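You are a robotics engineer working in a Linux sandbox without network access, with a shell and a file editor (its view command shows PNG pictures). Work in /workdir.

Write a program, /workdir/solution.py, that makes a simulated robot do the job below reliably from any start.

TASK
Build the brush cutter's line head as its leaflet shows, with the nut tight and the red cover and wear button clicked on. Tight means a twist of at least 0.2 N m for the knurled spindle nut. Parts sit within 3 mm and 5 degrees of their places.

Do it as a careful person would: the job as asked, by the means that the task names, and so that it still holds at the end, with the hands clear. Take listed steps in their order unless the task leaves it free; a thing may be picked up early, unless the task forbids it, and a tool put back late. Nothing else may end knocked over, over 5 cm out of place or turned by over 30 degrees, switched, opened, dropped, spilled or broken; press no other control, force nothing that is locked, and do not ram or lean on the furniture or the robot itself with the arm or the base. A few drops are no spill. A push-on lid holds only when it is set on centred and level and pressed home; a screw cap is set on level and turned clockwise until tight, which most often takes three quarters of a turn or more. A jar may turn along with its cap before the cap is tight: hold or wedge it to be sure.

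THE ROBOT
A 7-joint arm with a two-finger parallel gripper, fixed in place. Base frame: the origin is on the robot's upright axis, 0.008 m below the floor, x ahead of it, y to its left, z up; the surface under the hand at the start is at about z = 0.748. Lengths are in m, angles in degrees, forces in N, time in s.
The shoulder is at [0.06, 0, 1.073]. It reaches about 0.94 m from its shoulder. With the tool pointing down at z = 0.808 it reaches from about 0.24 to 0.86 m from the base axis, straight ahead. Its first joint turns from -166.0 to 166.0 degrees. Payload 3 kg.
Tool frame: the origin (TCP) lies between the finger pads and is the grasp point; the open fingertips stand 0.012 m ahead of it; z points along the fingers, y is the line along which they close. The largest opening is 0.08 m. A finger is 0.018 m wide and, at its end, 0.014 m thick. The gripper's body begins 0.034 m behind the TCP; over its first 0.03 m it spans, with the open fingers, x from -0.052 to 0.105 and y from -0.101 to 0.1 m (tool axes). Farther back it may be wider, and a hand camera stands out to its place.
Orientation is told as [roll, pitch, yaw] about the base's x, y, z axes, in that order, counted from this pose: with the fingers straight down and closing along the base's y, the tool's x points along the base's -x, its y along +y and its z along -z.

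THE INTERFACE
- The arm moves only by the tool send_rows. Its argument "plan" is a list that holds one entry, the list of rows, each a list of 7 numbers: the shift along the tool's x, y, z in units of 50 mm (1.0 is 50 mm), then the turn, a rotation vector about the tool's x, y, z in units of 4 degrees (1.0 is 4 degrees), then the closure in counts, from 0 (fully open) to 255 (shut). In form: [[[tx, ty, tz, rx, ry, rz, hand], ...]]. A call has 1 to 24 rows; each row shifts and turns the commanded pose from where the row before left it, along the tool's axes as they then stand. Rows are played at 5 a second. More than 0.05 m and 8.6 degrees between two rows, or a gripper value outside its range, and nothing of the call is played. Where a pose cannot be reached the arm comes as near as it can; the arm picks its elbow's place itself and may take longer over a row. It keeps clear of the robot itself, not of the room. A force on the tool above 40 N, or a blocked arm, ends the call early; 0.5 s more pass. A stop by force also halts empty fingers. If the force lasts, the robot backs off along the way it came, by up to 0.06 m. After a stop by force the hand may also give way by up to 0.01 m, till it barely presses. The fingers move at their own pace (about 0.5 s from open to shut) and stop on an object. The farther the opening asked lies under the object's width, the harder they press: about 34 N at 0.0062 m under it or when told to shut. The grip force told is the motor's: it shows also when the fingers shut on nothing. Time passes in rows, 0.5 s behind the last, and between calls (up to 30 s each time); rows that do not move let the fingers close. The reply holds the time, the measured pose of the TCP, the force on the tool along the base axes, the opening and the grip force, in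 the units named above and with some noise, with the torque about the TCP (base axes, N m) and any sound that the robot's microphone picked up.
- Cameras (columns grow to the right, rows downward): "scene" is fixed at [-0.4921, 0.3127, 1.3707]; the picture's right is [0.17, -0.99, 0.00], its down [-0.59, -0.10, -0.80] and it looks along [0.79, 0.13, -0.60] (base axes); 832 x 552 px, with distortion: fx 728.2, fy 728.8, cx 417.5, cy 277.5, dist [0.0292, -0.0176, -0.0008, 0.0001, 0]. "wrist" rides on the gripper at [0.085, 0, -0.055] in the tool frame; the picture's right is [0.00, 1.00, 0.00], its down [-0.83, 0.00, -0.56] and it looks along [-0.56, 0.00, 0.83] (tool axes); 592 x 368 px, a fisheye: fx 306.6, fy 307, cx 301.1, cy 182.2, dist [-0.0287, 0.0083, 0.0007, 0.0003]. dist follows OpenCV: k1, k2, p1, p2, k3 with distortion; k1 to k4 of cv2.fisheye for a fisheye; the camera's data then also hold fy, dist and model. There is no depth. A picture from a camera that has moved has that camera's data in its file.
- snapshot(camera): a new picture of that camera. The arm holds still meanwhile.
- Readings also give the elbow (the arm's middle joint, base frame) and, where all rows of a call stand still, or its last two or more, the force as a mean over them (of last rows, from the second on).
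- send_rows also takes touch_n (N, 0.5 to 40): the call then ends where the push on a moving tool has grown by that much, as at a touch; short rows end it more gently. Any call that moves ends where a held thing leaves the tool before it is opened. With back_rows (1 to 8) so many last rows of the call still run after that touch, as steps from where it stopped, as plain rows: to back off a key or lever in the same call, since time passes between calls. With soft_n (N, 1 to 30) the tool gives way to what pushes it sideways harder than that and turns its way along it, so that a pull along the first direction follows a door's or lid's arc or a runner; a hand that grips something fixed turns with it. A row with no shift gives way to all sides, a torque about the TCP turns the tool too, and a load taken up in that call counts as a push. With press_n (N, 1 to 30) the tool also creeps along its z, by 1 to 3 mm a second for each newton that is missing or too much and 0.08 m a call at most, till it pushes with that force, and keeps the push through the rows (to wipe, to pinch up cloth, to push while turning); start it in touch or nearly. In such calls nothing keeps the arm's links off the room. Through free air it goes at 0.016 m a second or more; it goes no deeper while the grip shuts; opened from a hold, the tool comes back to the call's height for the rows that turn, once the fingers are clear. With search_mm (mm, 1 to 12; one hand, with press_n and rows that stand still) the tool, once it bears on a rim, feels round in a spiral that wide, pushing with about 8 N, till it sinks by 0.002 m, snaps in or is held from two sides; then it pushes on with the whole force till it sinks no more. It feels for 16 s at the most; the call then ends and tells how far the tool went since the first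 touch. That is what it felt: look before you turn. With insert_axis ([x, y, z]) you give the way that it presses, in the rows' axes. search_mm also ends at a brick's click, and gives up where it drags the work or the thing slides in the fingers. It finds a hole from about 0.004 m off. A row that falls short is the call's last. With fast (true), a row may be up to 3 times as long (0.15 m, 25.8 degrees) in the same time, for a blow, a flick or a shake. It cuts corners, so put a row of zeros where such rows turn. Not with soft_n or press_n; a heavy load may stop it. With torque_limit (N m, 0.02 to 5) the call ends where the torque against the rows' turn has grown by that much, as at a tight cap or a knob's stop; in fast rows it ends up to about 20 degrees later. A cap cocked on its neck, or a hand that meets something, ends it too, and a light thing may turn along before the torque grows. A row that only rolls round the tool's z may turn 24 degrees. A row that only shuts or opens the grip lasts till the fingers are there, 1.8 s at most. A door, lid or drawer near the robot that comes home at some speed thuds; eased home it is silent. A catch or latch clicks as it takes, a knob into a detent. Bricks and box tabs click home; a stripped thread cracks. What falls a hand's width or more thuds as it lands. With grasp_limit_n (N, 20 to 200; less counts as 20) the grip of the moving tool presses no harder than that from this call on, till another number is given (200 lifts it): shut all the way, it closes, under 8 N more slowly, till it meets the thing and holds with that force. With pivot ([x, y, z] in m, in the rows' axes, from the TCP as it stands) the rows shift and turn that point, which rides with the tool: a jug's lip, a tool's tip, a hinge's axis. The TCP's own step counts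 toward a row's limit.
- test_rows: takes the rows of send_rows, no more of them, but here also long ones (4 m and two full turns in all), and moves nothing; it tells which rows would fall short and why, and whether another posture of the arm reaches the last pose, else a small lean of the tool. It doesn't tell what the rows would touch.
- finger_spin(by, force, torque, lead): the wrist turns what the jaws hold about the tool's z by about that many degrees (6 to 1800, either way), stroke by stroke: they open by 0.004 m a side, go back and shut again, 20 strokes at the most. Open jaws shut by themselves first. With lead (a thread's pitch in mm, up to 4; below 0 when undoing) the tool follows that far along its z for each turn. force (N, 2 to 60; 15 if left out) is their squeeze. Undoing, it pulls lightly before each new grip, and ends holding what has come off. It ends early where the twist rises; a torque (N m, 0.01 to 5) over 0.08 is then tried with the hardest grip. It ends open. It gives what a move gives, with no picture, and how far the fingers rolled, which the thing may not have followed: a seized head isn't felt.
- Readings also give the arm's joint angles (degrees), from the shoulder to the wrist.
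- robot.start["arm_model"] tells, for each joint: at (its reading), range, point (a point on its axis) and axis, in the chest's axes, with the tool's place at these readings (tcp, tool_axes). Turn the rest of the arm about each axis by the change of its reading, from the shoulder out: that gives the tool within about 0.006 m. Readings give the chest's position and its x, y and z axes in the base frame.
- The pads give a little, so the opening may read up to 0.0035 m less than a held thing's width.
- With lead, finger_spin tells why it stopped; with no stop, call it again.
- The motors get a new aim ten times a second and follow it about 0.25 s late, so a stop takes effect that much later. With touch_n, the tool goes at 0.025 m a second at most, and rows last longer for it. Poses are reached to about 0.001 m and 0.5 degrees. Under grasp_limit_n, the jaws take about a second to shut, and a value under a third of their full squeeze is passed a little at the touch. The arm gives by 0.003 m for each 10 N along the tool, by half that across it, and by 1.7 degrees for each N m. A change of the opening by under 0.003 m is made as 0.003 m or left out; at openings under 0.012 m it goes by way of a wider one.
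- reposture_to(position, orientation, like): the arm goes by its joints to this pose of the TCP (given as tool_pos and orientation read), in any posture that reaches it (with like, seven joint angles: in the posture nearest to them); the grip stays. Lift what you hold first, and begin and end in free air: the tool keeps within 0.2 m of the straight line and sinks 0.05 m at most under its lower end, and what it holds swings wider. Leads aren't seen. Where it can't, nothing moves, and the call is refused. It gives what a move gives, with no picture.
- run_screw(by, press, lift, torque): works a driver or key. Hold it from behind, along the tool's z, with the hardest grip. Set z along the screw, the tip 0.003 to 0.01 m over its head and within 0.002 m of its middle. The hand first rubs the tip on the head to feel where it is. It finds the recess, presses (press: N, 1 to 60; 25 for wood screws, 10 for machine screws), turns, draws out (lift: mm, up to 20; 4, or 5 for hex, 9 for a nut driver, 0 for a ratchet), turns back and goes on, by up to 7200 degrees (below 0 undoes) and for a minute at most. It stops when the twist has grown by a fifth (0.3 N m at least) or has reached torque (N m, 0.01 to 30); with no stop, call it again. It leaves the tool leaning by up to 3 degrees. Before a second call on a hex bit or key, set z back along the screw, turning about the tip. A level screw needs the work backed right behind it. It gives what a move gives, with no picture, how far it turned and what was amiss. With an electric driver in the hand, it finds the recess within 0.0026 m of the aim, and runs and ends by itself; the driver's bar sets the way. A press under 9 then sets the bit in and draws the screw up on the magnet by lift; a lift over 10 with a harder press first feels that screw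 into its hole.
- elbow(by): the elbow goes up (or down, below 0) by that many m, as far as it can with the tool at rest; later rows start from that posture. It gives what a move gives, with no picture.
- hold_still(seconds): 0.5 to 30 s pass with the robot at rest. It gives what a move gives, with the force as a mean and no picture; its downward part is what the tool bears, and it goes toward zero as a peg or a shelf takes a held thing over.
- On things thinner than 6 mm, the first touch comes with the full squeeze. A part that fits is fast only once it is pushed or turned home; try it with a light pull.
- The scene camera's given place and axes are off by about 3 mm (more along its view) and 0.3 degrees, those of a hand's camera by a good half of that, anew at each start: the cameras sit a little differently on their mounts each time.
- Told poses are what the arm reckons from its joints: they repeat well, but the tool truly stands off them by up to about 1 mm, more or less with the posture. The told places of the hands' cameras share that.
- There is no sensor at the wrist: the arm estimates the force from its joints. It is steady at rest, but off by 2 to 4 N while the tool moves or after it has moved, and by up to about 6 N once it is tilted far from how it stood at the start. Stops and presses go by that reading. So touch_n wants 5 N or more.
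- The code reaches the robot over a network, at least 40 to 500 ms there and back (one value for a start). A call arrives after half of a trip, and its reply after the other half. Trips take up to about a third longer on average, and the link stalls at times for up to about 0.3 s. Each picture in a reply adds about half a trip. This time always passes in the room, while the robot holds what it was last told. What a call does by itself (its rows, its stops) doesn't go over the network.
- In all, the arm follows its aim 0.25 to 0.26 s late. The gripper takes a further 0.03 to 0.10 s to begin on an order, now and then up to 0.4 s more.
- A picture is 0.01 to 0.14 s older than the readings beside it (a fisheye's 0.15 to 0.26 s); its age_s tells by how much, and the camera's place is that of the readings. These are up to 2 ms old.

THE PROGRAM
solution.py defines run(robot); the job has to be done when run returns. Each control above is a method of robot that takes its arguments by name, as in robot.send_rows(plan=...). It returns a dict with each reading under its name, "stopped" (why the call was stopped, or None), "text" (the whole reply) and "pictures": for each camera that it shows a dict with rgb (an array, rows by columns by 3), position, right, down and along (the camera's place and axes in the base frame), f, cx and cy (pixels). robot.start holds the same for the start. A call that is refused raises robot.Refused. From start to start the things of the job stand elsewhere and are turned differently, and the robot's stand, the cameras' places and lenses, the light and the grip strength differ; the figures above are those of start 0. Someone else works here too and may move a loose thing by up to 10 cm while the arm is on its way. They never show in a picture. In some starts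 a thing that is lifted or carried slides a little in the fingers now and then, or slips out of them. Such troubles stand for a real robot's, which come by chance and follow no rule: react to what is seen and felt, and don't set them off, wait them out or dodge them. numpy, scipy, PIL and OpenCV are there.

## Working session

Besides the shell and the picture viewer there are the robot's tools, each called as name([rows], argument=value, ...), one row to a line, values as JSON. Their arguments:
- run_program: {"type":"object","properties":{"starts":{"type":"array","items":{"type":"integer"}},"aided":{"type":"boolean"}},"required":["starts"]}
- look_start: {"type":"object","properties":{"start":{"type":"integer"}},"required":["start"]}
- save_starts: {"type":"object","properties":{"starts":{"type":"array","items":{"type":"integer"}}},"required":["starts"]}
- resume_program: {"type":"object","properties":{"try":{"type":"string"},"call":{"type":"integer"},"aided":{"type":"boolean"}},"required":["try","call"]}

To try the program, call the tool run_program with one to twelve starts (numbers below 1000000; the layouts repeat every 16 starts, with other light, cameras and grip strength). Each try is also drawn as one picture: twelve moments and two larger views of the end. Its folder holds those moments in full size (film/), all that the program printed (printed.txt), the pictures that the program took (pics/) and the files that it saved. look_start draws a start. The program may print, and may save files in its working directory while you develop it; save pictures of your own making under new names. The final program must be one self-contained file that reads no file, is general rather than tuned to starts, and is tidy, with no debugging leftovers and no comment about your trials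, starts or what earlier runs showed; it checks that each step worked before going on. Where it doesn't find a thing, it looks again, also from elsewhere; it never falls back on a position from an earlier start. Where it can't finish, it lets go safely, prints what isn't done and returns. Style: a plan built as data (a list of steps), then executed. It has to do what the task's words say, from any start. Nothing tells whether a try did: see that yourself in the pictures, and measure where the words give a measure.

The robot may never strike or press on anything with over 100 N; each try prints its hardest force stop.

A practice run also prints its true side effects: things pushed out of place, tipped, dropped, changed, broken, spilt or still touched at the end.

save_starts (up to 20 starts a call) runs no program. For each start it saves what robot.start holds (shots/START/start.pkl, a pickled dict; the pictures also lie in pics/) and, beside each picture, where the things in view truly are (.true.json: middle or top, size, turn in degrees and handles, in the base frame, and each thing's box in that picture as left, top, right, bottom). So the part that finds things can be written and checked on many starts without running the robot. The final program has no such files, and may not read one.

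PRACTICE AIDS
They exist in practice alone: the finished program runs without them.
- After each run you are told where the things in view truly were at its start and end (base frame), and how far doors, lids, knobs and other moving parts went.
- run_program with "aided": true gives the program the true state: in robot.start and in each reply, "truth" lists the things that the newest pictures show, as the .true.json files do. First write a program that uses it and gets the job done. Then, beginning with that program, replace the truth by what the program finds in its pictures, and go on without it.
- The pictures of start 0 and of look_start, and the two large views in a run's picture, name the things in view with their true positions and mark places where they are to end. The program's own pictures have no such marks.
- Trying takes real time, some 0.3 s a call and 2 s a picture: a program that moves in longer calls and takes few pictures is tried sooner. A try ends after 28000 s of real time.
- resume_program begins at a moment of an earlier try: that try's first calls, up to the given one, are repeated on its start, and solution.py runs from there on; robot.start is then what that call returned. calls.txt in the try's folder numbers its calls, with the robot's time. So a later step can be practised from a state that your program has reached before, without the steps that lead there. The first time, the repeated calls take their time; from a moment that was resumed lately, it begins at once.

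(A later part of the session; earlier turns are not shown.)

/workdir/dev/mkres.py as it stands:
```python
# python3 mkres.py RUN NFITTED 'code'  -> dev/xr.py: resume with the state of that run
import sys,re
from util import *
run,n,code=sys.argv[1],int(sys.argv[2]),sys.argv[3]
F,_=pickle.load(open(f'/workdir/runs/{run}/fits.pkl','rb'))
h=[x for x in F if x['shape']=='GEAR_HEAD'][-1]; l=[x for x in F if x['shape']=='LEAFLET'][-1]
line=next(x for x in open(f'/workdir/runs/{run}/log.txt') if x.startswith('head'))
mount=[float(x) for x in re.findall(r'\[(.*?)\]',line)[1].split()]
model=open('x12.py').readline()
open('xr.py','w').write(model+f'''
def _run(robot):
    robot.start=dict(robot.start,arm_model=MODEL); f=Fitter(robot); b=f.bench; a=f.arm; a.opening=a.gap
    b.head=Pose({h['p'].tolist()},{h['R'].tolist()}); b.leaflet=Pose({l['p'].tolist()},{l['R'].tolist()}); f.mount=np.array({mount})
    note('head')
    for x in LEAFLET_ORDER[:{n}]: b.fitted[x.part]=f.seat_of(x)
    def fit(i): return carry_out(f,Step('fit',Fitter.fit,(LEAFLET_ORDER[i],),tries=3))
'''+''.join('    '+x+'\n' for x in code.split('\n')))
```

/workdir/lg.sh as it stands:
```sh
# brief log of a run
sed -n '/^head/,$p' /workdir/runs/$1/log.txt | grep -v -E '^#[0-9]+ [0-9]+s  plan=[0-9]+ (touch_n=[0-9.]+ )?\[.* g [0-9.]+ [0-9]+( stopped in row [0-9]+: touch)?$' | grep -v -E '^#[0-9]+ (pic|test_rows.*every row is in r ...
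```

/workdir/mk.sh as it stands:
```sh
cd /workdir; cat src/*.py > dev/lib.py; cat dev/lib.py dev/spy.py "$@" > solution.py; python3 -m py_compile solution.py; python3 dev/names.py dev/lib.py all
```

resume_program(try="035_start111", call=356, aided=true)

```text
start 111: the program ran to its end; ended at 814 s after 69 calls; force stops 0; side effects: none; picture: runs/037_start111/film.png
truly, at the start (base frame, m): grass cup middle [0.563, 0.302, 0.751], turned -138.0 degrees; drive plate middle [0.487, 0.279, 0.751], turned 126.0 degrees; spool housing middle [0.514, 0.468, 0.763], turned -20.0 degrees; line eyelet middle [0.615, 0.169, 0.755], turned 53.0 degrees; line eyelet middle [0.563, 0.605, 0.755], turned -68.0 degrees; bump spring middle [0.799, 0.151, 0.756], turned -29.0 degrees; wound line spool middle [0.764, 0.253, 0.764], turned 44.0 degrees; bump knob middle [0.462, 0.356, 0.759], turned -122.0 degrees; knurled spindle nut middle [0.329, 0.428, 0.756], turned -21.0 degrees; spool cover middle [0.738, 0.057, 0.755], turned 60.0 degrees; wear button middle [0.593, 0.395, 0.753], turned -72.0 degrees
truly, at the end (base frame, m): spool housing middle [0.654, 0.34, 0.828], turned -47.0 degrees; line eyelet middle [0.624, 0.373, 0.836], turned 132.0 degrees; bump knob middle [0.655, 0.341, 0.856], turned -129.0 degrees; spool cover middle [0.654, 0.34, 0.85], turned 95.0 degrees; wear button middle [0.655, 0.341, 0.871], turned 151.0 degrees; line head leaflet middle [0.827, 0.496, 0.878], turned -39.0 degrees
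True
```

```bash
cd /workdir; sh lg.sh 037_start111 | cut -c1-260; grep -n "touch$" runs/037_start111/log.txt | cut -c1-200 | head
```

```text
head
SEARCH wear button
  UNKNOWN wear button [-139.  -64.    8.] tilt 180 pic 3
EXAMINE wear button 5 [-139.  -65.    8.] 0.62 tilt 180
TAKE wear button [-139.  -65.   15.] tilt 180 lean 33 twist 3 w 34 cost 53
  bias 7 0.73 [-0.2   0.04  0.15 -0.    0.03  0.  ] true [-0.5  0.1  0.1] 180
TAKE wear button [-165.  -54.   17.] tilt 90 lean 33 twist 42 w 34 cost 52
TAKE wear button [-170.  -58.   17.] tilt 90 lean 33 twist 41 w 34 cost 40
  bias 10 0.93 [-0.57  0.03  0.4  -0.   -0.07 -0.  ] true [ 0.1 -0.5  0.3] 90
TAKE wear button [-160.  -80.   -0.] tilt 0 lean 0 twist -4 w 33 cost 0
  bias 12 0.98 [-0.22  0.17 -0.28 -0.   -0.03 -0.  ] true [ 0.2  0.2 -0.2] 0
  slip 13 0.86 [ 0.04  0.22  0.85  0.   -0.    0.  ] true [ 0.6 -0.2  1. ] 0
  over 1.7 [-0.01  0.35]
#61 801s  plan=15 press_n=30 [654.2, 341.1, 891.5] [0.0, -0.3, 32.8] F [-11.0, -6.8, 30.4] Tz 0.08 g 0.0 18 heard: snap
INSPECT wear button 0.77 [ 0.35  0.5  -0.2 ] -0.1 true (array([ 0.3,  0.4, -0.8]), 0)
SAY True
29:#23 737s  plan=19 touch_n=5 [503.2, 427.1, 767.3] [-0.5, 53.9, 84.1] F [-0.2, -1.0, 0.8] Tz 0.19 g 32.1 37 stopped in row 18: touch
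50:#41 767s  plan=19 touch_n=5 [487.5, 405.4, 763.7] [0.7, 47.7, 65.0] F [0.0, 0.8, 1.0] Tz 0.32 g 32.7 37 stopped in row 17: touch
68:#56 790s  plan=10 touch_n=6.0 [654.3, 340.9, 882.3] [0.0, -0.1, 32.7] F [-1.0, -0.4, 0.8] Tz 0.08 g 32.5 37 stopped in row 10: touch
73:#60 797s  plan=14 touch_n=6.0 [654.2, 341.1, 892.6] [0.0, -0.1, 32.7] F [-0.5, -0.5, 1.0] Tz 0.05 g 0.0 18 stopped in row 13: touch
```

```bash
cd /workdir; sh mk.sh dev/x7.py
```

```text
unused local seat in press_home
```

run_program(starts=[158,113,114,115,116,117,118,119,120,121,122,123], aided=true)

```text
start 158: the program ran to its end; ended at 785 s after 445 calls; force stops 0; side effects: none; picture: runs/038_start158/film.png
truly, at the start (base frame, m): grass cup middle [0.313, 0.611, 0.753], turned 76.0 degrees; drive plate middle [0.067, 0.78, 0.753], turned 105.0 degrees; spool housing middle [0.061, 0.635, 0.765], turned -175.0 degrees; line eyelet middle [0.044, 0.547, 0.757], turned -53.0 degrees; line eyelet middle [0.405, 0.723, 0.757], turned -50.0 degrees; bump spring middle [0.184, 0.536, 0.758], turned 98.0 degrees; wound line spool middle [0.41, 0.647, 0.766], turned -77.0 degrees; bump knob middle [0.399, 0.506, 0.761], turned 24.0 degrees; knurled spindle nut middle [0.151, 0.746, 0.758], turned 114.0 degrees; spool cover middle [0.562, 0.668, 0.757], turned 40.0 degrees; wear button middle [0.384, 0.84, 0.755], turned -176.0 degrees
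truly, at the end (base frame, m): spool housing middle [0.264, 0.71, 0.83], turned -174.0 degrees; line eyelet middle [0.22, 0.705, 0.838], turned 6.0 degrees; bump knob middle [0.263, 0.71, 0.858], turned 37.0 degrees; spool cover middle [0.264, 0.71, 0.852], turned 64.0 degrees; wear button middle [0.263, 0.71, 0.874], turned -62.0 degrees; line head leaflet middle [0.304, 0.984, 0.88], turned 6.0 degrees
The line head is built.

start 113: the program ran to its end; ended at 680 s after 401 calls; force stops 0; side effects: none; picture: runs/038_start113/film.png
truly, at the start (base frame, m): grass cup middle [0.359, 0.21, 0.747], turned 140.0 degrees; drive plate middle [0.312, 0.525, 0.747], turned 10.0 degrees; spool housing middle [0.448, 0.438, 0.759], turned -27.0 degrees; line eyelet middle [0.38, 0.509, 0.751], turned -26.0 degrees; line eyelet middle [0.474, 0.187, 0.751], turned -139.0 degrees; bump spring middle [0.548, 0.022, 0.752], turned 152.0 degrees; wound line spool middle [0.599, 0.132, 0.76], turned -33.0 degrees; bump knob middle [0.688, 0.032, 0.755], turned 11.0 degrees; knurled spindle nut middle [0.254, 0.298, 0.752], turned 54.0 degrees; spool cover middle [0.775, 0.141, 0.751], turned -144.0 degrees; wear button middle [0.553, 0.407, 0.749], turned -36.0 degrees
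truly, at the end (base frame, m): spool housing middle [0.497, 0.278, 0.824], turned -42.0 degrees; line eyelet middle [0.465, 0.308, 0.832], turned 138.0 degrees; bump knob middle [0.497, 0.279, 0.852], turned 39.0 degrees; spool cover middle [0.497, 0.278, 0.847], turned -125.0 degrees; wear button middle [0.497, 0.279, 0.868], turned -38.0 degrees; line head leaflet middle [0.682, 0.485, 0.874], turned -40.0 degrees
Trying to fit the spool cover: it slipped out of the fingers.
The line head is built.

start 114: the program ran to its end; ended at 741 s after 393 calls; force stops 0; side effects: none; picture: runs/038_start114/film.png
truly, at the start (base frame, m): grass cup middle [0.35, 0.378, 0.746], turned 124.0 degrees; drive plate middle [0.121, 0.699, 0.745], turned 139.0 degrees; spool housing middle [0.049, 0.5, 0.757], turned -21.0 degrees; line eyelet middle [0.167, 0.621, 0.749], turned 43.0 degrees; line eyelet middle [0.158, 0.491, 0.749], turned 3.0 degrees; bump spring middle [0.465, 0.534, 0.75], turned -39.0 degrees; wound line spool middle [0.355, 0.491, 0.759], turned -135.0 degrees; bump knob middle [0.232, 0.489, 0.753], turned 21.0 degrees; knurled spindle nut middle [0.263, 0.415, 0.751], turned -14.0 degrees; spool cover middle [0.62, 0.583, 0.75], turned 160.0 degrees; wear button middle [0.509, 0.467, 0.747], turned 28.0 degrees
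truly, at the end (base frame, m): spool housing middle [0.327, 0.578, 0.823], turned 0.0 degrees; line eyelet middle [0.282, 0.578, 0.83], turned 0.0 degrees; line eyelet middle [0.371, 0.578, 0.83], turned -1.0 degrees; bump knob middle [0.326, 0.578, 0.85], turned 20.0 degrees; spool cover middle [0.327, 0.578, 0.845], turned 179.0 degrees; wear button middle [0.326, 0.578, 0.866], turned 47.0 degrees; line head leaflet middle [0.408, 0.812, 0.872], turned -8.0 degrees
The line head is built.

start 115: the program ran to its end; ended at 767 s after 426 calls; force stops 0; side effects: none; picture: runs/038_start115/film.png
truly, at the start (base frame, m): grass cup middle [0.448, 0.401, 0.742], turned 44.0 degrees; drive plate middle [0.387, 0.232, 0.742], turned 156.0 degrees; spool housing middle [0.278, 0.398, 0.754], turned -118.0 degrees; line eyelet middle [0.639, 0.415, 0.745], turned -159.0 degrees; line eyelet middle [0.482, 0.707, 0.745], turned 128.0 degrees; bump spring middle [0.645, 0.325, 0.746], turned -160.0 degrees; wound line spool middle [0.485, 0.261, 0.755], turned -108.0 degrees; bump knob middle [0.571, 0.105, 0.75], turned -52.0 degrees; knurled spindle nut middle [0.409, 0.577, 0.747], turned -12.0 degrees; spool cover middle [0.77, 0.16, 0.746], turned -34.0 degrees; wear button middle [0.658, 0.255, 0.743], turned 159.0 degrees
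truly, at the end (base frame, m): spool housing middle [0.515, 0.344, 0.819], turned 140.0 degrees; line eyelet middle [0.482, 0.373, 0.827], turned -41.0 degrees; line eyelet middle [0.549, 0.316, 0.827], turned 140.0 degrees; bump knob middle [0.516, 0.345, 0.847], turned -23.0 degrees; spool cover middle [0.515, 0.344, 0.841], turned 5.0 degrees; wear button middle [0.516, 0.345, 0.862], turned 179.0 degrees; line head leaflet middle [0.743, 0.503, 0.869], turned -44.0 degrees
truly, parts that move: door lever turns from 0 (shut) to 40 (open) degrees: -0 at the start, -0 to -0 on the way, -0 at the end
The line head is built.

start 116: the program ran to its end; ended at 773 s after 388 calls; force stops 0; side effects: none; picture: runs/038_start116/film.png
truly, at the start (base frame, m): grass cup middle [0.487, 0.174, 0.754], turned -179.0 degrees; drive plate middle [0.28, 0.356, 0.754], turned -85.0 degrees; spool housing middle [0.412, 0.446, 0.766], turned -104.0 degrees; line eyelet middle [0.527, 0.473, 0.758], turned -59.0 degrees; line eyelet middle [0.471, 0.551, 0.758], turned 159.0 degrees; bump spring middle [0.426, 0.293, 0.759], turned 97.0 degrees; wound line spool middle [0.613, 0.164, 0.767], turned 66.0 degrees; bump knob middle [0.737, 0.279, 0.762], turned -157.0 degrees; knurled spindle nut middle [0.438, 0.602, 0.759], turned 138.0 degrees; spool cover middle [0.83, 0.17, 0.758], turned -158.0 degrees; wear button middle [0.505, 0.273, 0.756], turned 122.0 degrees
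truly, at the end (base frame, m): spool housing middle [0.565, 0.314, 0.831], turned 141.0 degrees; line eyelet middle [0.53, 0.342, 0.839], turned -40.0 degrees; bump knob middle [0.565, 0.315, 0.859], turned -147.0 degrees; spool cover middle [0.565, 0.314, 0.853], turned -138.0 degrees; wear button middle [0.565, 0.315, 0.875], turned 112.0 degrees; line head leaflet middle [0.784, 0.478, 0.881], turned -42.0 degrees
The line head is built.

start 117: the program ran to its end; ended at 719 s after 383 calls; force stops 0; side effects: none; picture: runs/038_start117/film.png
truly, at the start (base frame, m): grass cup middle [0.341, 0.344, 0.736], turned 157.0 degrees; drive plate middle [0.501, 0.57, 0.736], turned 41.0 degrees; spool housing middle [0.432, 0.403, 0.748], turned -137.0 degrees; line eyelet middle [0.68, 0.121, 0.74], turned 82.0 degrees; line eyelet middle [0.517, 0.195, 0.74], turned 62.0 degrees; bump spring middle [0.633, -0.025, 0.741], turned 108.0 degrees; wound line spool middle [0.596, 0.148, 0.749], turned -146.0 degrees; bump knob middle [0.443, 0.152, 0.744], turned 146.0 degrees; knurled spindle nut middle [0.455, 0.291, 0.741], turned -145.0 degrees; spool cover middle [0.719, 0.021, 0.74], turned -151.0 degrees; wear button middle [0.662, 0.205, 0.738], turned 73.0 degrees; base gasket middle [0.758, -0.127, 0.746], turned -46.0 degrees
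truly, at the end (base frame, m): spool housing middle [0.561, 0.252, 0.813], turned 134.0 degrees; line eyelet middle [0.53, 0.284, 0.821], turned -46.0 degrees; bump knob middle [0.561, 0.252, 0.841], turned 150.0 degrees; spool cover middle [0.561, 0.252, 0.835], turned -127.0 degrees; wear button middle [0.561, 0.252, 0.857], turned -23.0 degrees; line head leaflet middle [0.751, 0.449, 0.863], turned -52.0 degrees
The line head is built.

start 118: the program ran to its end; ended at 636 s after 386 calls; force stops 0; side effects: none; picture: runs/038_start118/film.png
truly, at the start (base frame, m): grass cup middle [0.455, 0.18, 0.738], turned -143.0 degrees; drive plate middle [0.416, 0.334, 0.738], turned -23.0 degrees; spool housing middle [0.481, 0.438, 0.75], turned -162.0 degrees; line eyelet middle [0.752, 0.313, 0.742], turned -114.0 degrees; line eyelet middle [0.312, 0.395, 0.742], turned -73.0 degrees; bump spring middle [0.524, 0.145, 0.743], turned 103.0 degrees; wound line spool middle [0.747, 0.166, 0.751], turned 137.0 degrees; bump knob middle [0.568, 0.094, 0.746], turned -38.0 degrees; knurled spindle nut middle [0.568, 0.376, 0.743], turned -171.0 degrees; spool cover middle [0.78, 0.024, 0.742], turned -149.0 degrees; wear button middle [0.498, 0.261, 0.74], turned -36.0 degrees
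truly, at the end (base frame, m): spool housing middle [0.602, 0.265, 0.815], turned 131.0 degrees; line eyelet middle [0.631, 0.232, 0.823], turned -49.0 degrees; line eyelet middle [0.573, 0.299, 0.823], turned -49.0 degrees; bump knob middle [0.602, 0.266, 0.843], turned -19.0 degrees; spool cover middle [0.602, 0.265, 0.837], turned -119.0 degrees; wear button middle [0.602, 0.266, 0.859], turned -46.0 degrees; line head leaflet middle [0.797, 0.476, 0.865], turned -55.0 degrees
The line head is built.

start 119: the program ran to its end; ended at 1130 s after 718 calls; force stops 0; side effects: none; picture: runs/038_start119/film.png
truly, at the start (base frame, m): grass cup middle [0.236, 0.441, 0.749], turned -87.0 degrees; drive plate middle [0.408, 0.353, 0.749], turned 54.0 degrees; spool housing middle [0.392, 0.535, 0.761], turned -57.0 degrees; line eyelet middle [0.286, 0.489, 0.752], turned 169.0 degrees; line eyelet middle [0.572, 0.274, 0.752], turned -164.0 degrees; bump spring middle [0.445, 0.428, 0.753], turned -139.0 degrees; wound line spool middle [0.686, 0.169, 0.762], turned 161.0 degrees; bump knob middle [0.654, 0.292, 0.757], turned -34.0 degrees; knurled spindle nut middle [0.479, 0.596, 0.754], turned -113.0 degrees; spool cover middle [0.792, 0.235, 0.753], turned -30.0 degrees; wear button middle [0.703, 0.374, 0.75], turned 103.0 degrees
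truly, at the end (base frame, m): spool housing middle [0.553, 0.387, 0.826], turned -41.0 degrees; line eyelet middle [0.587, 0.358, 0.834], turned 138.0 degrees; line eyelet middle [0.52, 0.417, 0.834], turned 138.0 degrees; bump knob middle [0.553, 0.388, 0.854], turned -4.0 degrees; spool cover middle [0.553, 0.387, 0.848], turned -10.0 degrees; wear button middle [0.553, 0.388, 0.869], turned -46.0 degrees; line head leaflet middle [0.726, 0.58, 0.876], turned -39.0 degrees
Trying to fit the spindle nut: it does not go down on its seat.
Trying to fit the second eyelet: it does not go down on its seat.
Trying to fit the line spool: it slipped out of the fingers.
The line head is built.

start 120: the program ran to its end; ended at 820 s after 470 calls; force stops 0; side effects: none; picture: runs/038_start120/film.png
truly, at the start (base frame, m): grass cup middle [0.096, 0.552, 0.745], turned -94.0 degrees; drive plate middle [0.007, 0.37, 0.745], turned 83.0 degrees; spool housing middle [0.12, 0.428, 0.757], turned -5.0 degrees; line eyelet middle [0.344, 0.658, 0.748], turned 19.0 degrees; line eyelet middle [0.016, 0.629, 0.748], turned 66.0 degrees; bump spring middle [0.412, 0.6, 0.749], turned 53.0 degrees; wound line spool middle [0.513, 0.353, 0.758], turned -54.0 degrees; bump knob middle [0.202, 0.58, 0.753], turned 86.0 degrees; knurled spindle nut middle [0.478, 0.569, 0.75], turned -117.0 degrees; spool cover middle [0.353, 0.386, 0.749], turned -170.0 degrees; wear button middle [0.472, 0.452, 0.746], turned 95.0 degrees
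truly, at the end (base frame, m): spool housing middle [0.304, 0.52, 0.822], turned -5.0 degrees; line eyelet middle [0.261, 0.523, 0.829], turned -5.0 degrees; line eyelet middle [0.349, 0.516, 0.829], turned -4.0 degrees; bump knob middle [0.305, 0.521, 0.849], turned 144.0 degrees; spool cover middle [0.304, 0.52, 0.844], turned -166.0 degrees; wear button middle [0.305, 0.521, 0.865], turned 110.0 degrees; line head leaflet middle [0.357, 0.797, 0.871], turned -10.0 degrees
Trying to keep the first eyelet in reach: it slipped out of the fingers.
Trying to fit the bump knob: it slipped out of the fingers.
The line head is built.

start 121: the program ran to its end; ended at 641 s after 388 calls; force stops 0; side effects: none; picture: runs/038_start121/film.png
truly, at the start (base frame, m): grass cup middle [0.393, 0.398, 0.755], turned -129.0 degrees; drive plate middle [0.092, 0.62, 0.755], turned -52.0 degrees; spool housing middle [0.091, 0.477, 0.767], turned -35.0 degrees; line eyelet middle [-0.008, 0.409, 0.759], turned -35.0 degrees; line eyelet middle [0.115, 0.765, 0.759], turned 153.0 degrees; bump spring middle [0.202, 0.464, 0.76], turned -48.0 degrees; wound line spool middle [0.431, 0.525, 0.768], turned 154.0 degrees; bump knob middle [0.267, 0.466, 0.763], turned -81.0 degrees; knurled spindle nut middle [0.192, 0.533, 0.76], turned 87.0 degrees; spool cover middle [0.57, 0.571, 0.759], turned 168.0 degrees; wear button middle [0.492, 0.415, 0.757], turned 62.0 degrees; line head leaflet middle [0.389, 0.817, 0.882], turned -6.0 degrees
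truly, at the end (base frame, m): spool housing middle [0.295, 0.578, 0.832], turned -4.0 degrees; line eyelet middle [0.251, 0.581, 0.84], turned -4.0 degrees; bump knob middle [0.295, 0.579, 0.86], turned -85.0 degrees; spool cover middle [0.295, 0.578, 0.855], turned -177.0 degrees; wear button middle [0.295, 0.579, 0.876], turned 89.0 degrees; line head leaflet middle [0.389, 0.817, 0.882], turned -6.0 degrees
Trying to fit the spool housing: it slipped out of the fingers.
The line head is built.

start 122: the program ran to its end; ended at 757 s after 414 calls; force stops 0; side effects: none; picture: runs/038_start122/film.png
truly, at the start (base frame, m): grass cup middle [0.438, 0.259, 0.75], turned 97.0 degrees; drive plate middle [0.328, 0.269, 0.75], turned 130.0 degrees; spool housing middle [0.414, 0.427, 0.762], turned -78.0 degrees; line eyelet middle [0.317, 0.466, 0.753], turned 125.0 degrees; line eyelet middle [0.205, 0.282, 0.753], turned -172.0 degrees; bump spring middle [0.548, 0.356, 0.754], turned 65.0 degrees; wound line spool middle [0.5, 0.074, 0.763], turned 142.0 degrees; bump knob middle [0.645, 0.07, 0.758], turned -49.0 degrees; knurled spindle nut middle [0.365, 0.212, 0.755], turned -168.0 degrees; spool cover middle [0.778, 0.03, 0.754], turned 150.0 degrees; wear button middle [0.619, 0.157, 0.751], turned -146.0 degrees
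truly, at the end (base frame, m): spool housing middle [0.525, 0.226, 0.827], turned -44.0 degrees; line eyelet middle [0.494, 0.257, 0.834], turned 136.0 degrees; line eyelet middle [0.557, 0.195, 0.834], turned 136.0 degrees; bump knob middle [0.526, 0.225, 0.854], turned -34.0 degrees; spool cover middle [0.525, 0.226, 0.849], turned 178.0 degrees; wear button middle [0.526, 0.225, 0.87], turned 139.0 degrees; line head leaflet middle [0.757, 0.38, 0.876], turned -39.0 degrees
Trying to fit the drive plate: it slipped out of the fingers.
Trying to fit the spool cover: it slipped out of the fingers.
The line head is built.

start 123: the program ran to its end; ended at 640 s after 392 calls; force stops 0; side effects: none; picture: runs/038_start123/film.png
truly, at the start (base frame, m): grass cup middle [0.126, 0.637, 0.741], turned -66.0 degrees; drive plate middle [-0.015, 0.721, 0.741], turned -175.0 degrees; spool housing middle [0.093, 0.477, 0.753], turned -26.0 degrees; line eyelet middle [0.239, 0.461, 0.744], turned -93.0 degrees; line eyelet middle [0.044, 0.771, 0.744], turned 128.0 degrees; bump spring middle [0.37, 0.498, 0.745], turned -51.0 degrees; wound line spool middle [0.452, 0.627, 0.754], turned 119.0 degrees; bump knob middle [0.405, 0.39, 0.749], turned -128.0 degrees; knurled spindle nut middle [0.083, 0.38, 0.746], turned 27.0 degrees; spool cover middle [0.525, 0.5, 0.745], turned -173.0 degrees; wear button middle [0.325, 0.409, 0.742], turned 124.0 degrees
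truly, at the end (base frame, m): spool housing middle [0.257, 0.529, 0.818], turned 3.0 degrees; line eyelet middle [0.213, 0.528, 0.826], turned 3.0 degrees; line eyelet middle [0.302, 0.532, 0.826], turned -177.0 degrees; bump knob middle [0.258, 0.53, 0.846], turned -111.0 degrees; spool cover middle [0.257, 0.529, 0.84], turned -153.0 degrees; wear button middle [0.258, 0.53, 0.861], turned 124.0 degrees; line head leaflet middle [0.295, 0.808, 0.868], turned -2.0 degrees
truly, parts that move: door lever turns from 0 (shut) to 40 (open) degrees: -0 at the start, -0 to -0 on the way, -0 at the end
The line head is built.
```

```bash
cd /workdir; grep -c leant runs/038*/log.txt | tr '\n' ' '; echo; python3 dev/sum.py 038 | cut -c1-330; sh lg.sh 038_start119 | sed -n '/TAKE spindle nut/,/TAKE bump spring/p' | awk '/over/{n++; if(n>6) next} !/over/{n=0} {print}' | cut -c1-200
```

```text
runs/038_start113/log.txt:0 runs/038_start114/log.txt:0 runs/038_start115/log.txt:0 runs/038_start116/log.txt:0 runs/038_start117/log.txt:0 runs/038_start118/log.txt:0 runs/038_start119/log.txt:0 runs/038_start120/log.txt:0 runs/038_start121/log.txt:0 runs/038_start122/log.txt:0 runs/038_start123/log.txt:0 runs/038_start158/log.txt:0 
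113: cup pla eye hou nut T0.28 eye eye spr spo kno cov !it slipped out of the! S U:cov[158. 28. 10.] tilt 0 pic 77 cov slid6.3 but
114: cup pla spo cov/l12 hou nut T0.31 eye eye p2 spr spo kno cov but
115: cup pla eye eye/l12 spo hou S U:hou[-143. -45. 18.] tilt 0 pic 41 hou nut T0.34 eye p3 eye spr spo kno cov but
116: cup pla but/l12 hou nut T0.35 eye p2 eye spr p2 spo kno cov but
117: cup pla eye/l12 hou nut T0.36 eye eye spr p2 spo kno cov but
118: cup pla p2 eye hou nut T0.43 eye eye spr spo kno cov but
119: cup pla hou nut !it does not go down on! p70 nut T0.49 eye slid1.3 eye !it does not go down on! p70 eye p9 spr p2 spo !it slipped out of the! S U:spo[236. -69. 19.] tilt 0 pic 71 spo kno cov but slid1.5
120: cup pla eye !it slipped out of the! S U:eye[-13. 130. 10.] tilt 0 pic 38 eye S U:eye[-13. 130. 10.] tilt 0 pic 45 eye S U:eye[-13. 130. 10.] tilt 0 pic 52 eye/l-22 eye/l-22 hou nut T0.49 eye p2 eye spr spo kno !it slipped out of the! S U:kno[-97. 51. 15.] tilt 0 pic 94 kno cov but
121: cup pla hou !it slipped out of the! S U:hou[-126. 29. 18.] tilt 0 pic 38 hou nut T0.54 eye p2 eye spr spo kno cov but
122: cup pla !it slipped out of the! S U:pla[-170. -111. 7.] tilt 0 pic 31 pla spr hou nut T0.36 eye eye spr spo kno cov !it slipped out of the! S U:cov[317. 41. 11.] tilt 0 pic 82 cov slid7.2 but
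123: cup pla eye/l12 eye/l30 hou nut T0.42 eye eye spr spo kno cov but
158: cup pla S U:pla[-145. 130. 6.] tilt 0 pic 30 pla/l12 pla eye/l12 cov/l12 but/l-38 hou nut T0.35 eye eye p2 spr spo kno cov but
TAKE spindle nut [-190.  113.   -0.] tilt 0 lean 0 twist -5 w 25 cost 0
  bias 40 0.52 [-0.47  0.08  0.16  0.    0.01  0.  ] true [-0.3 -0.  -0.1] 0
  slip 41 0.49 [ 0.2  -0.23  0.06 -0.   -0.03  0.  ] true [ 0.1  0.1 -0.6] 0
  over 11.0 [ 0.13 -0.14]
  over 11.0 [-0.04  0.23]
  over 11.1 [-0.27 -0.43]
  over 10.9 [-0.01 -0.02]
  over 10.9 [ 0.09 -0.07]
  over 11.0 [ 0.08 -0.05]
SAY Trying to fit the spindle nut: it does not go down on its seat.
TAKE spindle nut [-120. -120.    0.] tilt 0 lean 0 twist 2 w 25 cost 0
  bias 43 0.61 [-0.5  -0.03  0.38  0.    0.05  0.  ] true [ 0.2  0.4 -0.1] 0
  slip 44 0.48 [ 0.5   0.07  0.19 -0.   -0.06 -0.  ] true [0.9 0.  0.2] 0
  over 7.5 [0.14 0.02]
  twist 0.49
INSPECT spindle nut 0.63 [-0.01 -0.51 -0.36] -0.0 true (array([ 0. , -0.9,  0.1]), 0)
INSPECT spool housing 0.75 [-0.07 -0.88 -0.06] -2.5 true (array([ 0. , -0.9,  0. ]), 0)
TAKE first eyelet [ 87. -75.   0.] tilt 0 lean 0 twist 78 w 10 cost 13
  bias 50 0.50 [-0.1   0.39 -1.19 -0.    0.01 -0.  ] true [-0.   0.2 -0.3] 0
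  slip 51 0.51 [-0.16 -0.22  1.26  0.    0.    0.  ] true [0.4 0.3 0.8] 0
  over -0.7 [-0.31  0.13]
INSPECT first eyelet 0.65 [-0.35  0.16  0.12] -0.1 true (array([-0.3, -0. ,  0.8]), 0)
TAKE second eyelet [-271.  -92.    0.] tilt 0 lean 0 twist 14 w 10 cost 4
  bias 55 0.58 [-0.68  0.21  0.18 -0.    0.04  0.  ] true [ 1.9  0.3 -0.3] 0
  slip 56 0.55 [ 1.18 -0.    0.34  0.   -0.09  0.  ] true [ 1.9  0.6 -0.1] 0
  over 20.7 [ 0.23 -0.  ]
  over 20.6 [-0.32  0.31]
  over 20.6 [ 0.09 -0.92]
  over 20.5 [0.73 0.46]
  over 20.6 [ 0.55 -0.29]
  over 20.5 [-0.54 -0.73]
SAY Trying to fit the second eyelet: it does not go down on its seat.
TAKE second eyelet [ 140. -100.    0.] tilt 0 lean 0 twist -14 w 10 cost 4
  bias 58 0.50 [ 0.34  0.05 -0.62  0.   -0.08  0.  ] true [-0.2  0.2 -0.3] 0
  slip 59 0.56 [-0.57 -0.27  0.19  0.    0.05  0.  ] true [-0.5 -0.1  0.1] 1
  over 20.4 [0.48 0.65]
  over 20.3 [0.32 0.23]
  over 20.4 [-0.45  0.48]
  over 20.4 [ 0.09 -0.13]
  over 20.4 [-0.51  0.53]
  over 20.3 [ 0.28 -0.76]
INSPECT second eyelet 0.58 [ 0.44  1.52 -0.15] -1.2 true (array([0.5, 1.3, 0.8]), 0)
TAKE bump spring [-109.  -38.    0.] tilt 0 lean 0 twist -28 w 22 cost 3
```

```bash
cd /workdir; sed -n '/TAKE spindle nut/,/SAY/p' runs/038_start119/log.txt | sed -n '1,45p' | cut -c1-170;  sed -n '/TAKE spindle nut/,/SAY/p' runs/038_start119/log.txt | grep "  over" | head -71 | tr -d '\n' | sed 's/  */ /g'
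```

```text
TAKE spindle nut [-190.  113.   -0.] tilt 0 lean 0 twist -5 w 25 cost 0
#113 238s  plan=12 [480.1, 595.1, 816.1] [0.1, 0.2, 49.9] F [0.0, 0.3, 0.8] Tz 0.16 g 41.6 0
#114 pic 39
#115 239s  plan=2 [480.0, 595.2, 784.0] [-0.1, 0.0, 49.9] F [1.1, 0.8, -0.2] Tz 0.03 g 41.6 0
#116 242s  plan=8 touch_n=8 [480.3, 596.0, 761.5] [-0.1, 0.0, 49.9] F [-0.7, 0.2, 1.0] Tz 0.01 g 41.6 0
#117 243s  plan=1 [480.1, 596.2, 761.7] [-0.1, 0.0, 49.9] F [-0.5, 0.2, 0.7] Tz 0.01 g 24.6 42
#118 pic 40
  bias 40 0.52 [-0.47  0.08  0.16  0.    0.01  0.  ] true [-0.3 -0.  -0.1] 0
#119 246s  plan=5 [480.2, 595.6, 806.2] [-0.1, 0.0, 49.9] F [-0.2, 1.3, -0.8] Tz -0.07 g 24.6 42
#120 247s  plan=3 [484.6, 531.9, 806.7] [0.1, 0.2, 45.2] F [-0.3, 1.5, 0.4] Tz 0.04 g 24.6 42
#121 250s  plan=11 [554.5, 388.3, 877.2] [-0.3, -0.1, 40.1] F [-0.6, 0.9, -0.4] Tz -0.07 g 24.6 42
#122 pic 41
  slip 41 0.49 [ 0.2  -0.23  0.06 -0.   -0.03  0.  ] true [ 0.1  0.1 -0.6] 0
#123 251s  plan=2 [553.7, 388.3, 866.9] [0.1, -0.1, 40.1] F [0.6, 0.8, 0.0] Tz 0.06 g 24.3 42
#124 253s  plan=3 touch_n=6.0 [553.8, 388.4, 862.7] [0.2, -0.1, 40.1] F [-1.1, 1.2, -0.2] Tz 0.11 g 24.3 42
#125 256s  plan=24 touch_n=6.0 [554.0, 387.8, 841.7] [0.1, -0.1, 40.1] F [-0.3, 1.3, 1.0] Tz 0.03 g 24.3 42 stopped in row 16: touch
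  over 11.0 [ 0.13 -0.14]
#126 258s  plan=2 [554.0, 387.8, 841.7] [0.1, -0.1, 40.0] F [-0.7, -1.3, -2.1] Tz 0.05 g 24.3 42
#127 259s  plan=12 touch_n=6.0 [554.1, 388.2, 841.7] [0.1, -0.1, 40.1] F [-0.1, -0.3, 1.4] Tz 0.12 g 24.3 42 stopped in row 4: touch
  over 11.0 [-0.04  0.23]
#128 260s  plan=2 [553.5, 388.1, 843.0] [-0.5, 0.0, 40.6] F [1.2, -2.1, -1.0] Tz 0.07 g 24.3 42
#129 261s  plan=12 touch_n=6.0 [553.4, 388.0, 841.8] [-0.5, 0.0, 40.6] F [0.9, -2.9, -0.3] Tz 0.08 g 24.3 42 stopped in row 3: touch
  over 11.1 [-0.27 -0.43]
#130 262s  plan=2 [554.1, 388.1, 842.5] [-0.1, 0.3, 40.3] F [-2.9, -2.1, 0.3] Tz -0.01 g 24.3 42
#131 264s  plan=12 touch_n=6.0 [554.0, 388.1, 841.6] [-0.1, 0.2, 40.3] F [-2.4, -2.3, 0.7] Tz -0.04 g 24.3 42 stopped in row 3: touch
  over 10.9 [-0.01 -0.02]
#132 265s  plan=2 [554.1, 388.0, 841.9] [-0.1, 0.3, 40.3] F [-1.6, -1.5, -0.9] Tz -0.04 g 24.3 42
#133 266s  plan=11 touch_n=6.0 [554.0, 388.0, 841.6] [-0.2, 0.1, 40.3] F [0.5, 0.6, 0.1] Tz -0.03 g 24.3 42 stopped in row 4: touch
  over 10.9 [ 0.09 -0.07]
#134 267s  plan=2 [554.0, 388.1, 841.9] [-0.2, 0.3, 40.3] F [-0.6, -1.6, -0.3] Tz -0.01 g 24.3 42
#135 269s  plan=11 touch_n=6.0 [554.1, 388.1, 841.7] [-0.2, 0.5, 40.3] F [-2.9, -1.4, 1.7] Tz 0.03 g 24.3 42 stopped in row 3: touch
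  over 11.0 [ 0.08 -0.05]
#136 270s  plan=2 [553.8, 388.0, 841.7] [0.0, -0.2, 40.2] F [-1.8, -4.1, -0.7] Tz 0.01 g 24.3 42
#137 271s  plan=12 touch_n=6.0 [554.0, 388.0, 841.6] [0.0, 0.1, 40.2] F [-3.4, -3.0, 1.8] Tz 0.07 g 24.3 42 stopped in row 3: touch
  over 10.9 [ 0.03 -0.06]
#138 272s  plan=2 [554.0, 388.1, 841.7] [-0.1, 0.1, 40.2] F [-2.6, -2.3, -0.4] Tz 0.05 g 24.3 42
#139 273s  plan=11 touch_n=6.0 [553.9, 388.0, 841.6] [0.0, -0.1, 40.2] F [-1.3, 0.1, 1.6] Tz 0.07 g 24.3 42 stopped in row 4: touch
  over 10.9 [-0.04 -0.06]
#140 274s  plan=2 [553.8, 388.1, 841.8] [-0.1, 0.1, 40.1] F [-1.4, -3.4, 0.7] Tz 0.08 g 24.3 42
#141 276s  plan=11 touch_n=6.0 [554.0, 388.1, 841.7] [-0.1, 0.4, 40.1] F [-2.7, -3.5, 2.3] Tz 0.09 g 24.3 41 stopped in row 3: touch
  over 11.0 [-0.02 -0.08]
#142 277s  plan=2 [554.0, 388.1, 841.7] [-0.3, 0.2, 40.1] F [-2.9, -5.3, 1.3] Tz 0.12 g 24.3 42
#143 278s  plan=12 touch_n=6.0 [554.0, 388.0, 841.6] [-0.2, 0.0, 40.2] F [-3.0, -1.8, 2.5] Tz 0.13 g 24.3 42 stopped in row 4: touch
  over 10.9 [ 0.1  -0.03]
#144 279s  plan=2 [554.2, 387.9, 841.7] [0.2, 0.0, 40.2] F [-7.2, -4.2, -0.5] Tz 0.11 g 24.3 41
 over 11.0 [ 0.13 -0.14] over 11.0 [-0.04 0.23] over 11.1 [-0.27 -0.43] over 10.9 [-0.01 -0.02] over 10.9 [ 0.09 -0.07] over 11.0 [ 0.08 -0.05] over 10.9 [ 0.03 -0.06] over 10.9 [-0.04 -0.06] over 11.0 [-0.02 -0.08] over 10.9 [ 0.1 -0.03] over 10.9 [0.18 0.01] over 10.9 [-0.03 0.01] over 11.0 [ 0.05 -0.01] over 10.8 [-0.12 -0.12] over 10.8 [-0.08 -0.02] over 10.9 [-0.14 -0.15] over 11.1 [ 0.54 -0.5 ] over 11.0 [-0.23 -0.35] over 11.0 [ 0.35 -0.19] over 11.0 [ 0.38 -0.35] over 11.0 [0.25 0.01] over 11.0 [ 0.23 -0.05] over 11.0 [ 0.29 -0.01] over 10.9 [ 0.66 -0.23] over 11.0 [-0.11 -0.87] over 11.0 [-0.01 0.03] over 10.9 [-0.39 0. ] over 10.9 [-0.06 0.16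] over 11.0 [0.03 0.02] over 11.0 [0.07 0.08] over 10.9 [0.12 0.1 ] over 10.9 [0.05 0.07] over 10.8 [-0.02 -0.63] over 11.1 [-0.2 -0.63] over 11.0 [-0.05 0.28] over 11.0 [-0.14 0.25] over 11.0 [-0.01 0.37] over 11.0 [-0.11 0.34] over 11.0 [0.19 0.36] over 11.3 [0.36 0.07] over 11.3 [0.49 0.03] over 11.2 [-0.3 -0.11] over 11.1 [-0.21 -0.66] over 11.1 [-0.33 -0.17] over 11.1 [-0.35 -0.25] over 11.0 [-0.35 -0.1 ] over 11.1 [0.13 0.12] over 11.0 [-0.05 0.2 ] over 11.0 [0.1 0.22] over 11.0 [0.19 0.08] over 10.9 [-0.05 0.12] over 10.7 [-0.17 -0.47] over 11.0 [ 0.54 -0.19] over 10.9 [ 0.24 -0.61] over 11.1 [ 0.58 -0.22] over 11.2 [ 0.03 -0.71] over 11.0 [-0.2 -0.15] over 11.0 [-0.03 -0.66] over 11.0 [ 0.23 -0.05] over 10.8 [-0.39 -0.24] over 10.8 [-0.41 -0.27] over 10.8 [-0.04 0.02] over 11.1 [0.18 0.15] over 11.2 [0.06 0.1 ] over 11.1 [ 0.43 -0.34] over 11.1 [ 0.17 -0.82] over 10.8 [ 0.23 -0.15] over 10.8 [ 0.47 -0.24] over 10.8 [ 0.49 -0.5 ] over 11.1 [ 0.04 -0.85] over 7.5 [0.14 0.02]
```

```bash
cd /workdir; for f in runs/0[123]*/log.txt; do awk -v f=$f '/^TAKE/{p=($0~/spindle nut/)} /^  over/&&p{s=s" "$2; n++} END{if(n) print f, substr(s,1,90)}' $f; done | sed 's/runs.//; s/.log.txt//; s/_start/:/' | tr '\n' ';'; echo; grep -A8 "SAY Trying to fit the spindle nut" runs/038_start119/log.txt | cut -c1-200; echo; sed -n '/TAKE drive plate/,/SAY/p' runs/035_start101/log.txt | grep -E "  over|bias|slip" | head -73 | tr -d '\n' | sed 's/  */ /g'
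```

```text
013:0  7.5 7.5 7.5 7.5 7.5;013:1  7.1 7.1 7.1 7.1 7.1;014:0  9.9 7.1;014:4  7.5;014:5  7.4;015:2  7.4;015:4  6.8;015:5  7.6;018:1  7.1;018:3  10.2 6.8;018:4  7.5;019:10  7.8;019:11  7.4;019:12  7.3;019:13  7.5;019:14  7.4;019:7  9.9 7.4;019:8  7.5;019:9  7.6;021:1  10.0 9.5;021:10  9.9 7.2;021:14  7.7;021:15  7.5;021:2  9.9 7.1;021:27  7.5;021:3  7.4;021:6  7.2;025:100  10.7 9.7;030:100  7.4;030:101  7.5;030:102  7.7;030:103  7.0;030:104  7.3;030:105  7.4;030:106  7.4;030:107  7.5;033:110  7.4;035:101  6.9;035:104  7.5;035:109  7.3;035:110  9.8 9.4 10.3 7.1;035:111  7.1;035:112  10.1 10.4 9.6 9.7 9.4 9.9 7.3;035:126  9.4 9.8 7.6;036:110  7.6;036:111  7.3;036:126  7.5;036:158  7.4;038:113  7.3;038:114  7.5;038:115  7.7;038:116  7.8;038:117  8.0;038:118  7.7;038:119  11.0 11.0 11.1 10.9 10.9 11.0 10.9 10.9 11.0 10.9 10.9 10.9 11.0 10.8 10.8 10.9 11.1 11.0;038:120  7.6;038:121  7.5;038:122  7.3;038:123  7.6;038:158  7.5;
SAY Trying to fit the spindle nut: it does not go down on its seat.
#264 430s  plan=6 [552.1, 387.2, 886.7] [0.0, -0.2, 40.3] F [0.6, 0.9, -1.5] Tz -0.11 g 24.3 41
#265 test_rows every row is in reach
#266 433s  plan=11 [383.6, 372.2, 806.0] [0.1, 0.1, 40.2] F [-0.7, 2.1, 0.5] Tz -0.03 g 24.3 42
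#267 436s  plan=8 touch_n=6 [383.4, 372.1, 775.8] [0.1, 0.1, 40.2] F [-0.7, 0.5, 0.0] Tz 0.02 g 24.3 42
#268 439s  plan=19 touch_n=5 [383.3, 371.9, 765.3] [0.0, 0.1, 40.2] F [-1.4, 0.0, 0.1] Tz 0.02 g 24.3 42 stopped in row 14: touch
#269 440s  plan=1 [383.3, 372.0, 765.2] [0.1, 0.1, 40.2] F [-1.3, 0.3, 0.1] Tz 0.02 g 40.2 0
#270 441s  plan=3 [384.0, 372.3, 794.9] [0.1, 0.1, 40.2] F [-0.5, 0.8, -0.9] Tz -0.02 g 40.2 0
#271 test_rows every row is in reach

 bias 28 0.97 [ 0.22 0.33 -0.12 0. 0.08 0. ] true [ 1.1 -0.2 -0.4] 0 slip 29 0.88 [ 0.27 0.11 1.72 -0. 0.11 0. ] true [ 0.9 -0. 1.7] 0 over 13.6 [-0.4 -0.09] over 13.7 [ 0.42 -0.36] over 13.6 [-0.41 0.33] over 13.6 [0.33 0.42] over 13.7 [-0.58 0.05] over 14.0 [0.34 0.28] over 13.8 [-0.23 0.12] over 13.6 [-0.02 0.48] over 13.5 [-0.23 0.55] over 13.7 [0.68 0.78] over 13.8 [-0.4 0.37] over 13.9 [ 0.6 -0.03] over 13.9 [-0.64 0.08] over 13.8 [-0.68 0.39] over 14.1 [-0.07 -0.2 ] over 13.9 [-0.85 -0.06] over 13.9 [ 0.56 -0.03] over 13.9 [ 0.43 -0.32] over 13.9 [-0.85 -0.06] over 15.3 [-0.29 1.25] over 13.8 [-0.23 0.04] over 14.0 [ 0.52 -0.47] over 15.8 [2.38 1.33] over 14.5 [-1.13 0.53] over 13.9 [ 0.31 -0.43] over 14.1 [-0.89 -0.19] over 15.8 [-0.07 -1.71] over 13.9 [-0.99 -0.12] over 15.7 [0.92 1.28] over 13.9 [ 0.6 -0.04] over 15.7 [ 0.41 -1.73] over 14.6 [ 1.16 -0.23] over 15.7 [-0.58 1.4 ] over 14.0 [-0.9 -0.15] over 15.9 [-0.29 1.35] over 14.2 [-1.18 -0.21] over 14.5 [-0.96 0.32] over 15.9 [-0.84 -1.73] over 14.8 [1.5 0.24] over 14.2 [ 0.71 -0.28] over 15.7 [ 1.81 -2.26] over 16.0 [1.81 1.12] over 14.6 [-0.72 0.22] over 14.4 [-1.04 0.14] over 15.7 [-2.28 1.91] over 14.1 [-0.84 0.64] over 14.0 [-0.64 0.01] over 15.6 [ 2.19 -0.32] over 15.9 [0.59 1.59] over 14.2 [-0.11 0.02] over 15.7 [-1.56 -1.5 ] over 15.8 [ 0.07 -1.67]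 over 14.4 [ 0.67 -0.32] over 15.8 [1.51 1.2 ] over 15.7 [-1.26 1.8 ] over 15.0 [-1.57 0.16] over 15.9 [ 0.5 -1.98] over 14.4 [ 0.9 -0.67] over 14.9 [1.24 0.61] over 15.7 [-0.13 1.93] over 15.7 [-1.74 1.39] over 15.9 [-0.31 -1.57] over 15.6 [0.19 1.77] over 15.1 [-1.75 -0.38] over 16.0 [-2.64 -0. ] over 14.5 [ 1. -0.49] over 15.7 [ 2.3 -1.45] over 15.8 [-0.76 -1.47] over 15.8 [-0.82 1.49] over 14.1 [ 0.35 -0.18] bias 32 0.96 [-0.03 0.1 -0.02 -0. 0.07 0. ] true [ 0.5 0.1 -0.4] 0
```

```bash
cd /workdir; grep -l finger_spin runs/*/calls.txt; grep -h finger_spin runs/*/log.txt runs/*/printed.txt | cut -c1-400 | head; cat dev/t29.py; for f in runs/03[568]*/log.txt; do echo $f $(grep -B1 "  twist" $f | sed 's/.* g //' | tr '\n' ' '); done; grep -n -B40 "  twist" runs/035_start109/log.txt | sed -n '1,8p' | cut -c1-170
```

```text
runs/007_start0/calls.txt
runs/008_start0/calls.txt
runs/009_start0/calls.txt
runs/010_start0/calls.txt
runs/011_start0/calls.txt
#121 244s finger_spin by=1080 force=20 torque=0.35 lead=1.25 [239.9, 510.1, 836.5] [0.4, 0.7, -57.7] F [-0.1, -0.5, 0.8] Tz 0.05 g 39.8 0 fingers rolled: 1030.0 strokes: 7
#85 213s finger_spin by=1800 force=20 torque=0.35 lead=1.25 [240.6, 510.4, 835.8] [-0.7, 0.3, -57.3] F [0.0, -2.0, -0.6] Tz -0.06 g 38.9 0 fingers rolled: 1030.0 strokes: 7
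#86 273s finger_spin by=1800 force=20 torque=0.35 lead=1.25 [240.0, 510.4, 831.8] [-0.2, 0.4, -57.7] F [1.2, -1.4, 1.2] Tz 0.08 g 38.9 0 fingers rolled: 900.0 strokes: 6
#87 306s finger_spin by=1800 force=20 torque=0.35 lead=1.25 [240.7, 510.8, 844.2] [-0.3, -0.5, 85.2] F [1.2, 0.1, 0.1] Tz 0.37 g 64.4 0 stopped: the force on the tool changed by as much as was asked; the commanded pose is now the measured one fingers rolled: 0.0 strokes: 0
#81 212s finger_spin by=1800 force=20 torque=0.35 lead=1.25 [240.2, 509.9, 840.0] [0.7, 0.3, -57.4] F [1.0, -0.6, -0.3] Tz 0.2 g 38.9 0 fingers rolled: 1030.0 strokes: 7
#82 271s finger_spin by=1800 force=20 torque=0.35 lead=1.25 [239.6, 510.5, 837.1] [0.3, -0.2, -58.2] F [0.6, -1.5, 0.9] Tz 0.02 g 38.9 0 fingers rolled: 900.0 strokes: 6
#83 336s finger_spin by=1800 force=20 torque=0.35 lead=1.25 [239.9, 509.9, 837.1] [0.0, 0.2, 68.4] F [0.4, -0.2, 0.6] Tz 0.05 g 38.9 0 fingers rolled: 409.0 strokes: 8
#1 336s finger_spin by=1800 force=20 torque=0.35 lead=1.25 [240.1, 509.8, 837.1] [0.0, 0.2, 68.4] F [0.4, -0.2, 0.6] Tz 0.05 g 38.9 0 fingers rolled: 409.0 strokes: 8
#2 362s finger_spin by=1800 force=20 torque=0.35 lead=1.25 [240.0, 510.7, 836.9] [0.0, 0.2, 97.2] F [1.1, -0.3, 0.9] Tz 0.13 g 38.6 0 fingers rolled: 145.0 strokes: 4 stopped: the twist at the wrist rose to the torque asked for
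#3 393s finger_spin by=360 force=20 torque=0.35 lead=1.25 [240.2, 509.6, 836.0] [0.0, 0.6, 97.4] F [0.2, 0.2, 0.5] Tz 0.25 g 38.9 0 fingers rolled: 360.0 strokes: 4
import glob,re,numpy as np,sys
for r in sorted(sum((glob.glob('/workdir/runs/%s'%b) for b in sys.argv[1:]),[])):
    L=open(r+'/log.txt').read().split('\n')
    for i,l in enumerate(L):
        if l.startswith('  twist'):
            T=np.array([float(re.search(r'Tz (\S+)',x)[1]) for x in L[i-35:i]]); g=[re.search(r' g (\S+)',x)[1][1:] for x in L[i-23:i]]; b=T[2:12].mean()
            print(r[-12:],' '.join('%3.0f'%(100*t) for t in T[12:]-b),'| sd0 %.2f'%T[2:12].std()); print(' '*12,*g)
runs/035_start101/log.txt 24.9 35 twist 0.40
runs/035_start104/log.txt 25.1 40 twist 0.41
runs/035_start108/log.txt
runs/035_start109/log.txt 24.6 30 twist 0.16 -- 24.6 30 twist 0.27
runs/035_start110/log.txt 24.7 40 twist 0.53
runs/035_start111/log.txt 25.0 37 twist 0.36
runs/035_start112/log.txt 24.4 32 twist 0.38
runs/035_start126/log.txt 24.8 34 twist 0.33
runs/036_start110/log.txt 24.5 41 twist 0.35
runs/036_start111/log.txt 25.0 37 twist 0.33
runs/036_start126/log.txt 24.8 34 twist 0.40
runs/036_start158/log.txt 24.8 37 twist 0.28
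runs/038_start113/log.txt 24.8 34 twist 0.28
runs/038_start114/log.txt 25.1 35 twist 0.31
runs/038_start115/log.txt 25.1 29 twist 0.34
runs/038_start116/log.txt 25.1 34 twist 0.35
runs/038_start117/log.txt 25.2 32 twist 0.36
runs/038_start118/log.txt 25.2 28 twist 0.43
runs/038_start119/log.txt 24.6 42 twist 0.49
runs/038_start120/log.txt 25.2 38 twist 0.49
runs/038_start121/log.txt 24.9 42 twist 0.54
runs/038_start122/log.txt 25.2 40 twist 0.36
runs/038_start123/log.txt 24.7 32 twist 0.42
runs/038_start158/log.txt 24.6 37 twist 0.35
205-#178 362s  plan=1 [226.8, 584.8, 835.7] [0.1, 0.1, -145.9] F [-2.0, 0.0, -0.5] Tz 0.04 g 24.6 30
206-#179 365s  plan=11 [227.2, 584.6, 834.8] [-0.1, 0.0, -26.2] F [-1.3, 0.2, -0.5] Tz -0.19 g 24.9 30
207-#180 366s  plan=1 [227.2, 584.6, 834.8] [0.0, 0.0, -26.0] F [-1.3, 0.6, -0.4] Tz -0.09 g 31.6 0
208-#181 369s  plan=10 [227.1, 585.0, 835.9] [0.2, 0.0, -145.3] F [-1.3, -1.1, -0.5] Tz -0.05 g 31.6 0
209-#182 370s  plan=2 [227.4, 584.8, 835.4] [0.2, -0.1, -145.9] F [-1.0, -1.1, -0.8] Tz 0.06 g 31.6 0
210-#183 371s  plan=1 [227.3, 584.8, 835.5] [0.2, -0.1, -147.8] F [-1.0, -0.6, -0.8] Tz -0.01 g 31.6 0
211-#184 372s  plan=1 [227.4, 584.7, 835.5] [0.2, -0.2, -149.9] F [-0.6, -1.1, -0.7] Tz 0.07 g 31.6 0
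212-#185 372s  plan=1 [227.5, 584.7, 835.5] [0.2, -0.1, -151.8] F [-0.6, -1.4, -0.7] Tz 0.03 g 31.6 0
```

```bash
cd /workdir/dev; python3 mkres.py 035_start109 3 'def rd():
    T=[]
    for _ in range(5): a.play([a.aim]); T.append(a.reply["ft_torque"][2])
    return T
for c in range(76):
    if c==16: a.open_to(0)
    a.roll(1.5); t0=a.reply["ft_torque"][2]; T=rd()
    note("M",c,"first %.2f mean %.2f sd %.2f gap %.1f lag %.2f"%(t0,np.mean(T),np.std(T),a.gap,turn_of(a.pose.R.T@a.aim.R)[2]),a.force)'; cd ..; sh mk.sh dev/x7.py dev/xr.py
```

```text
unused local seat in press_home
```

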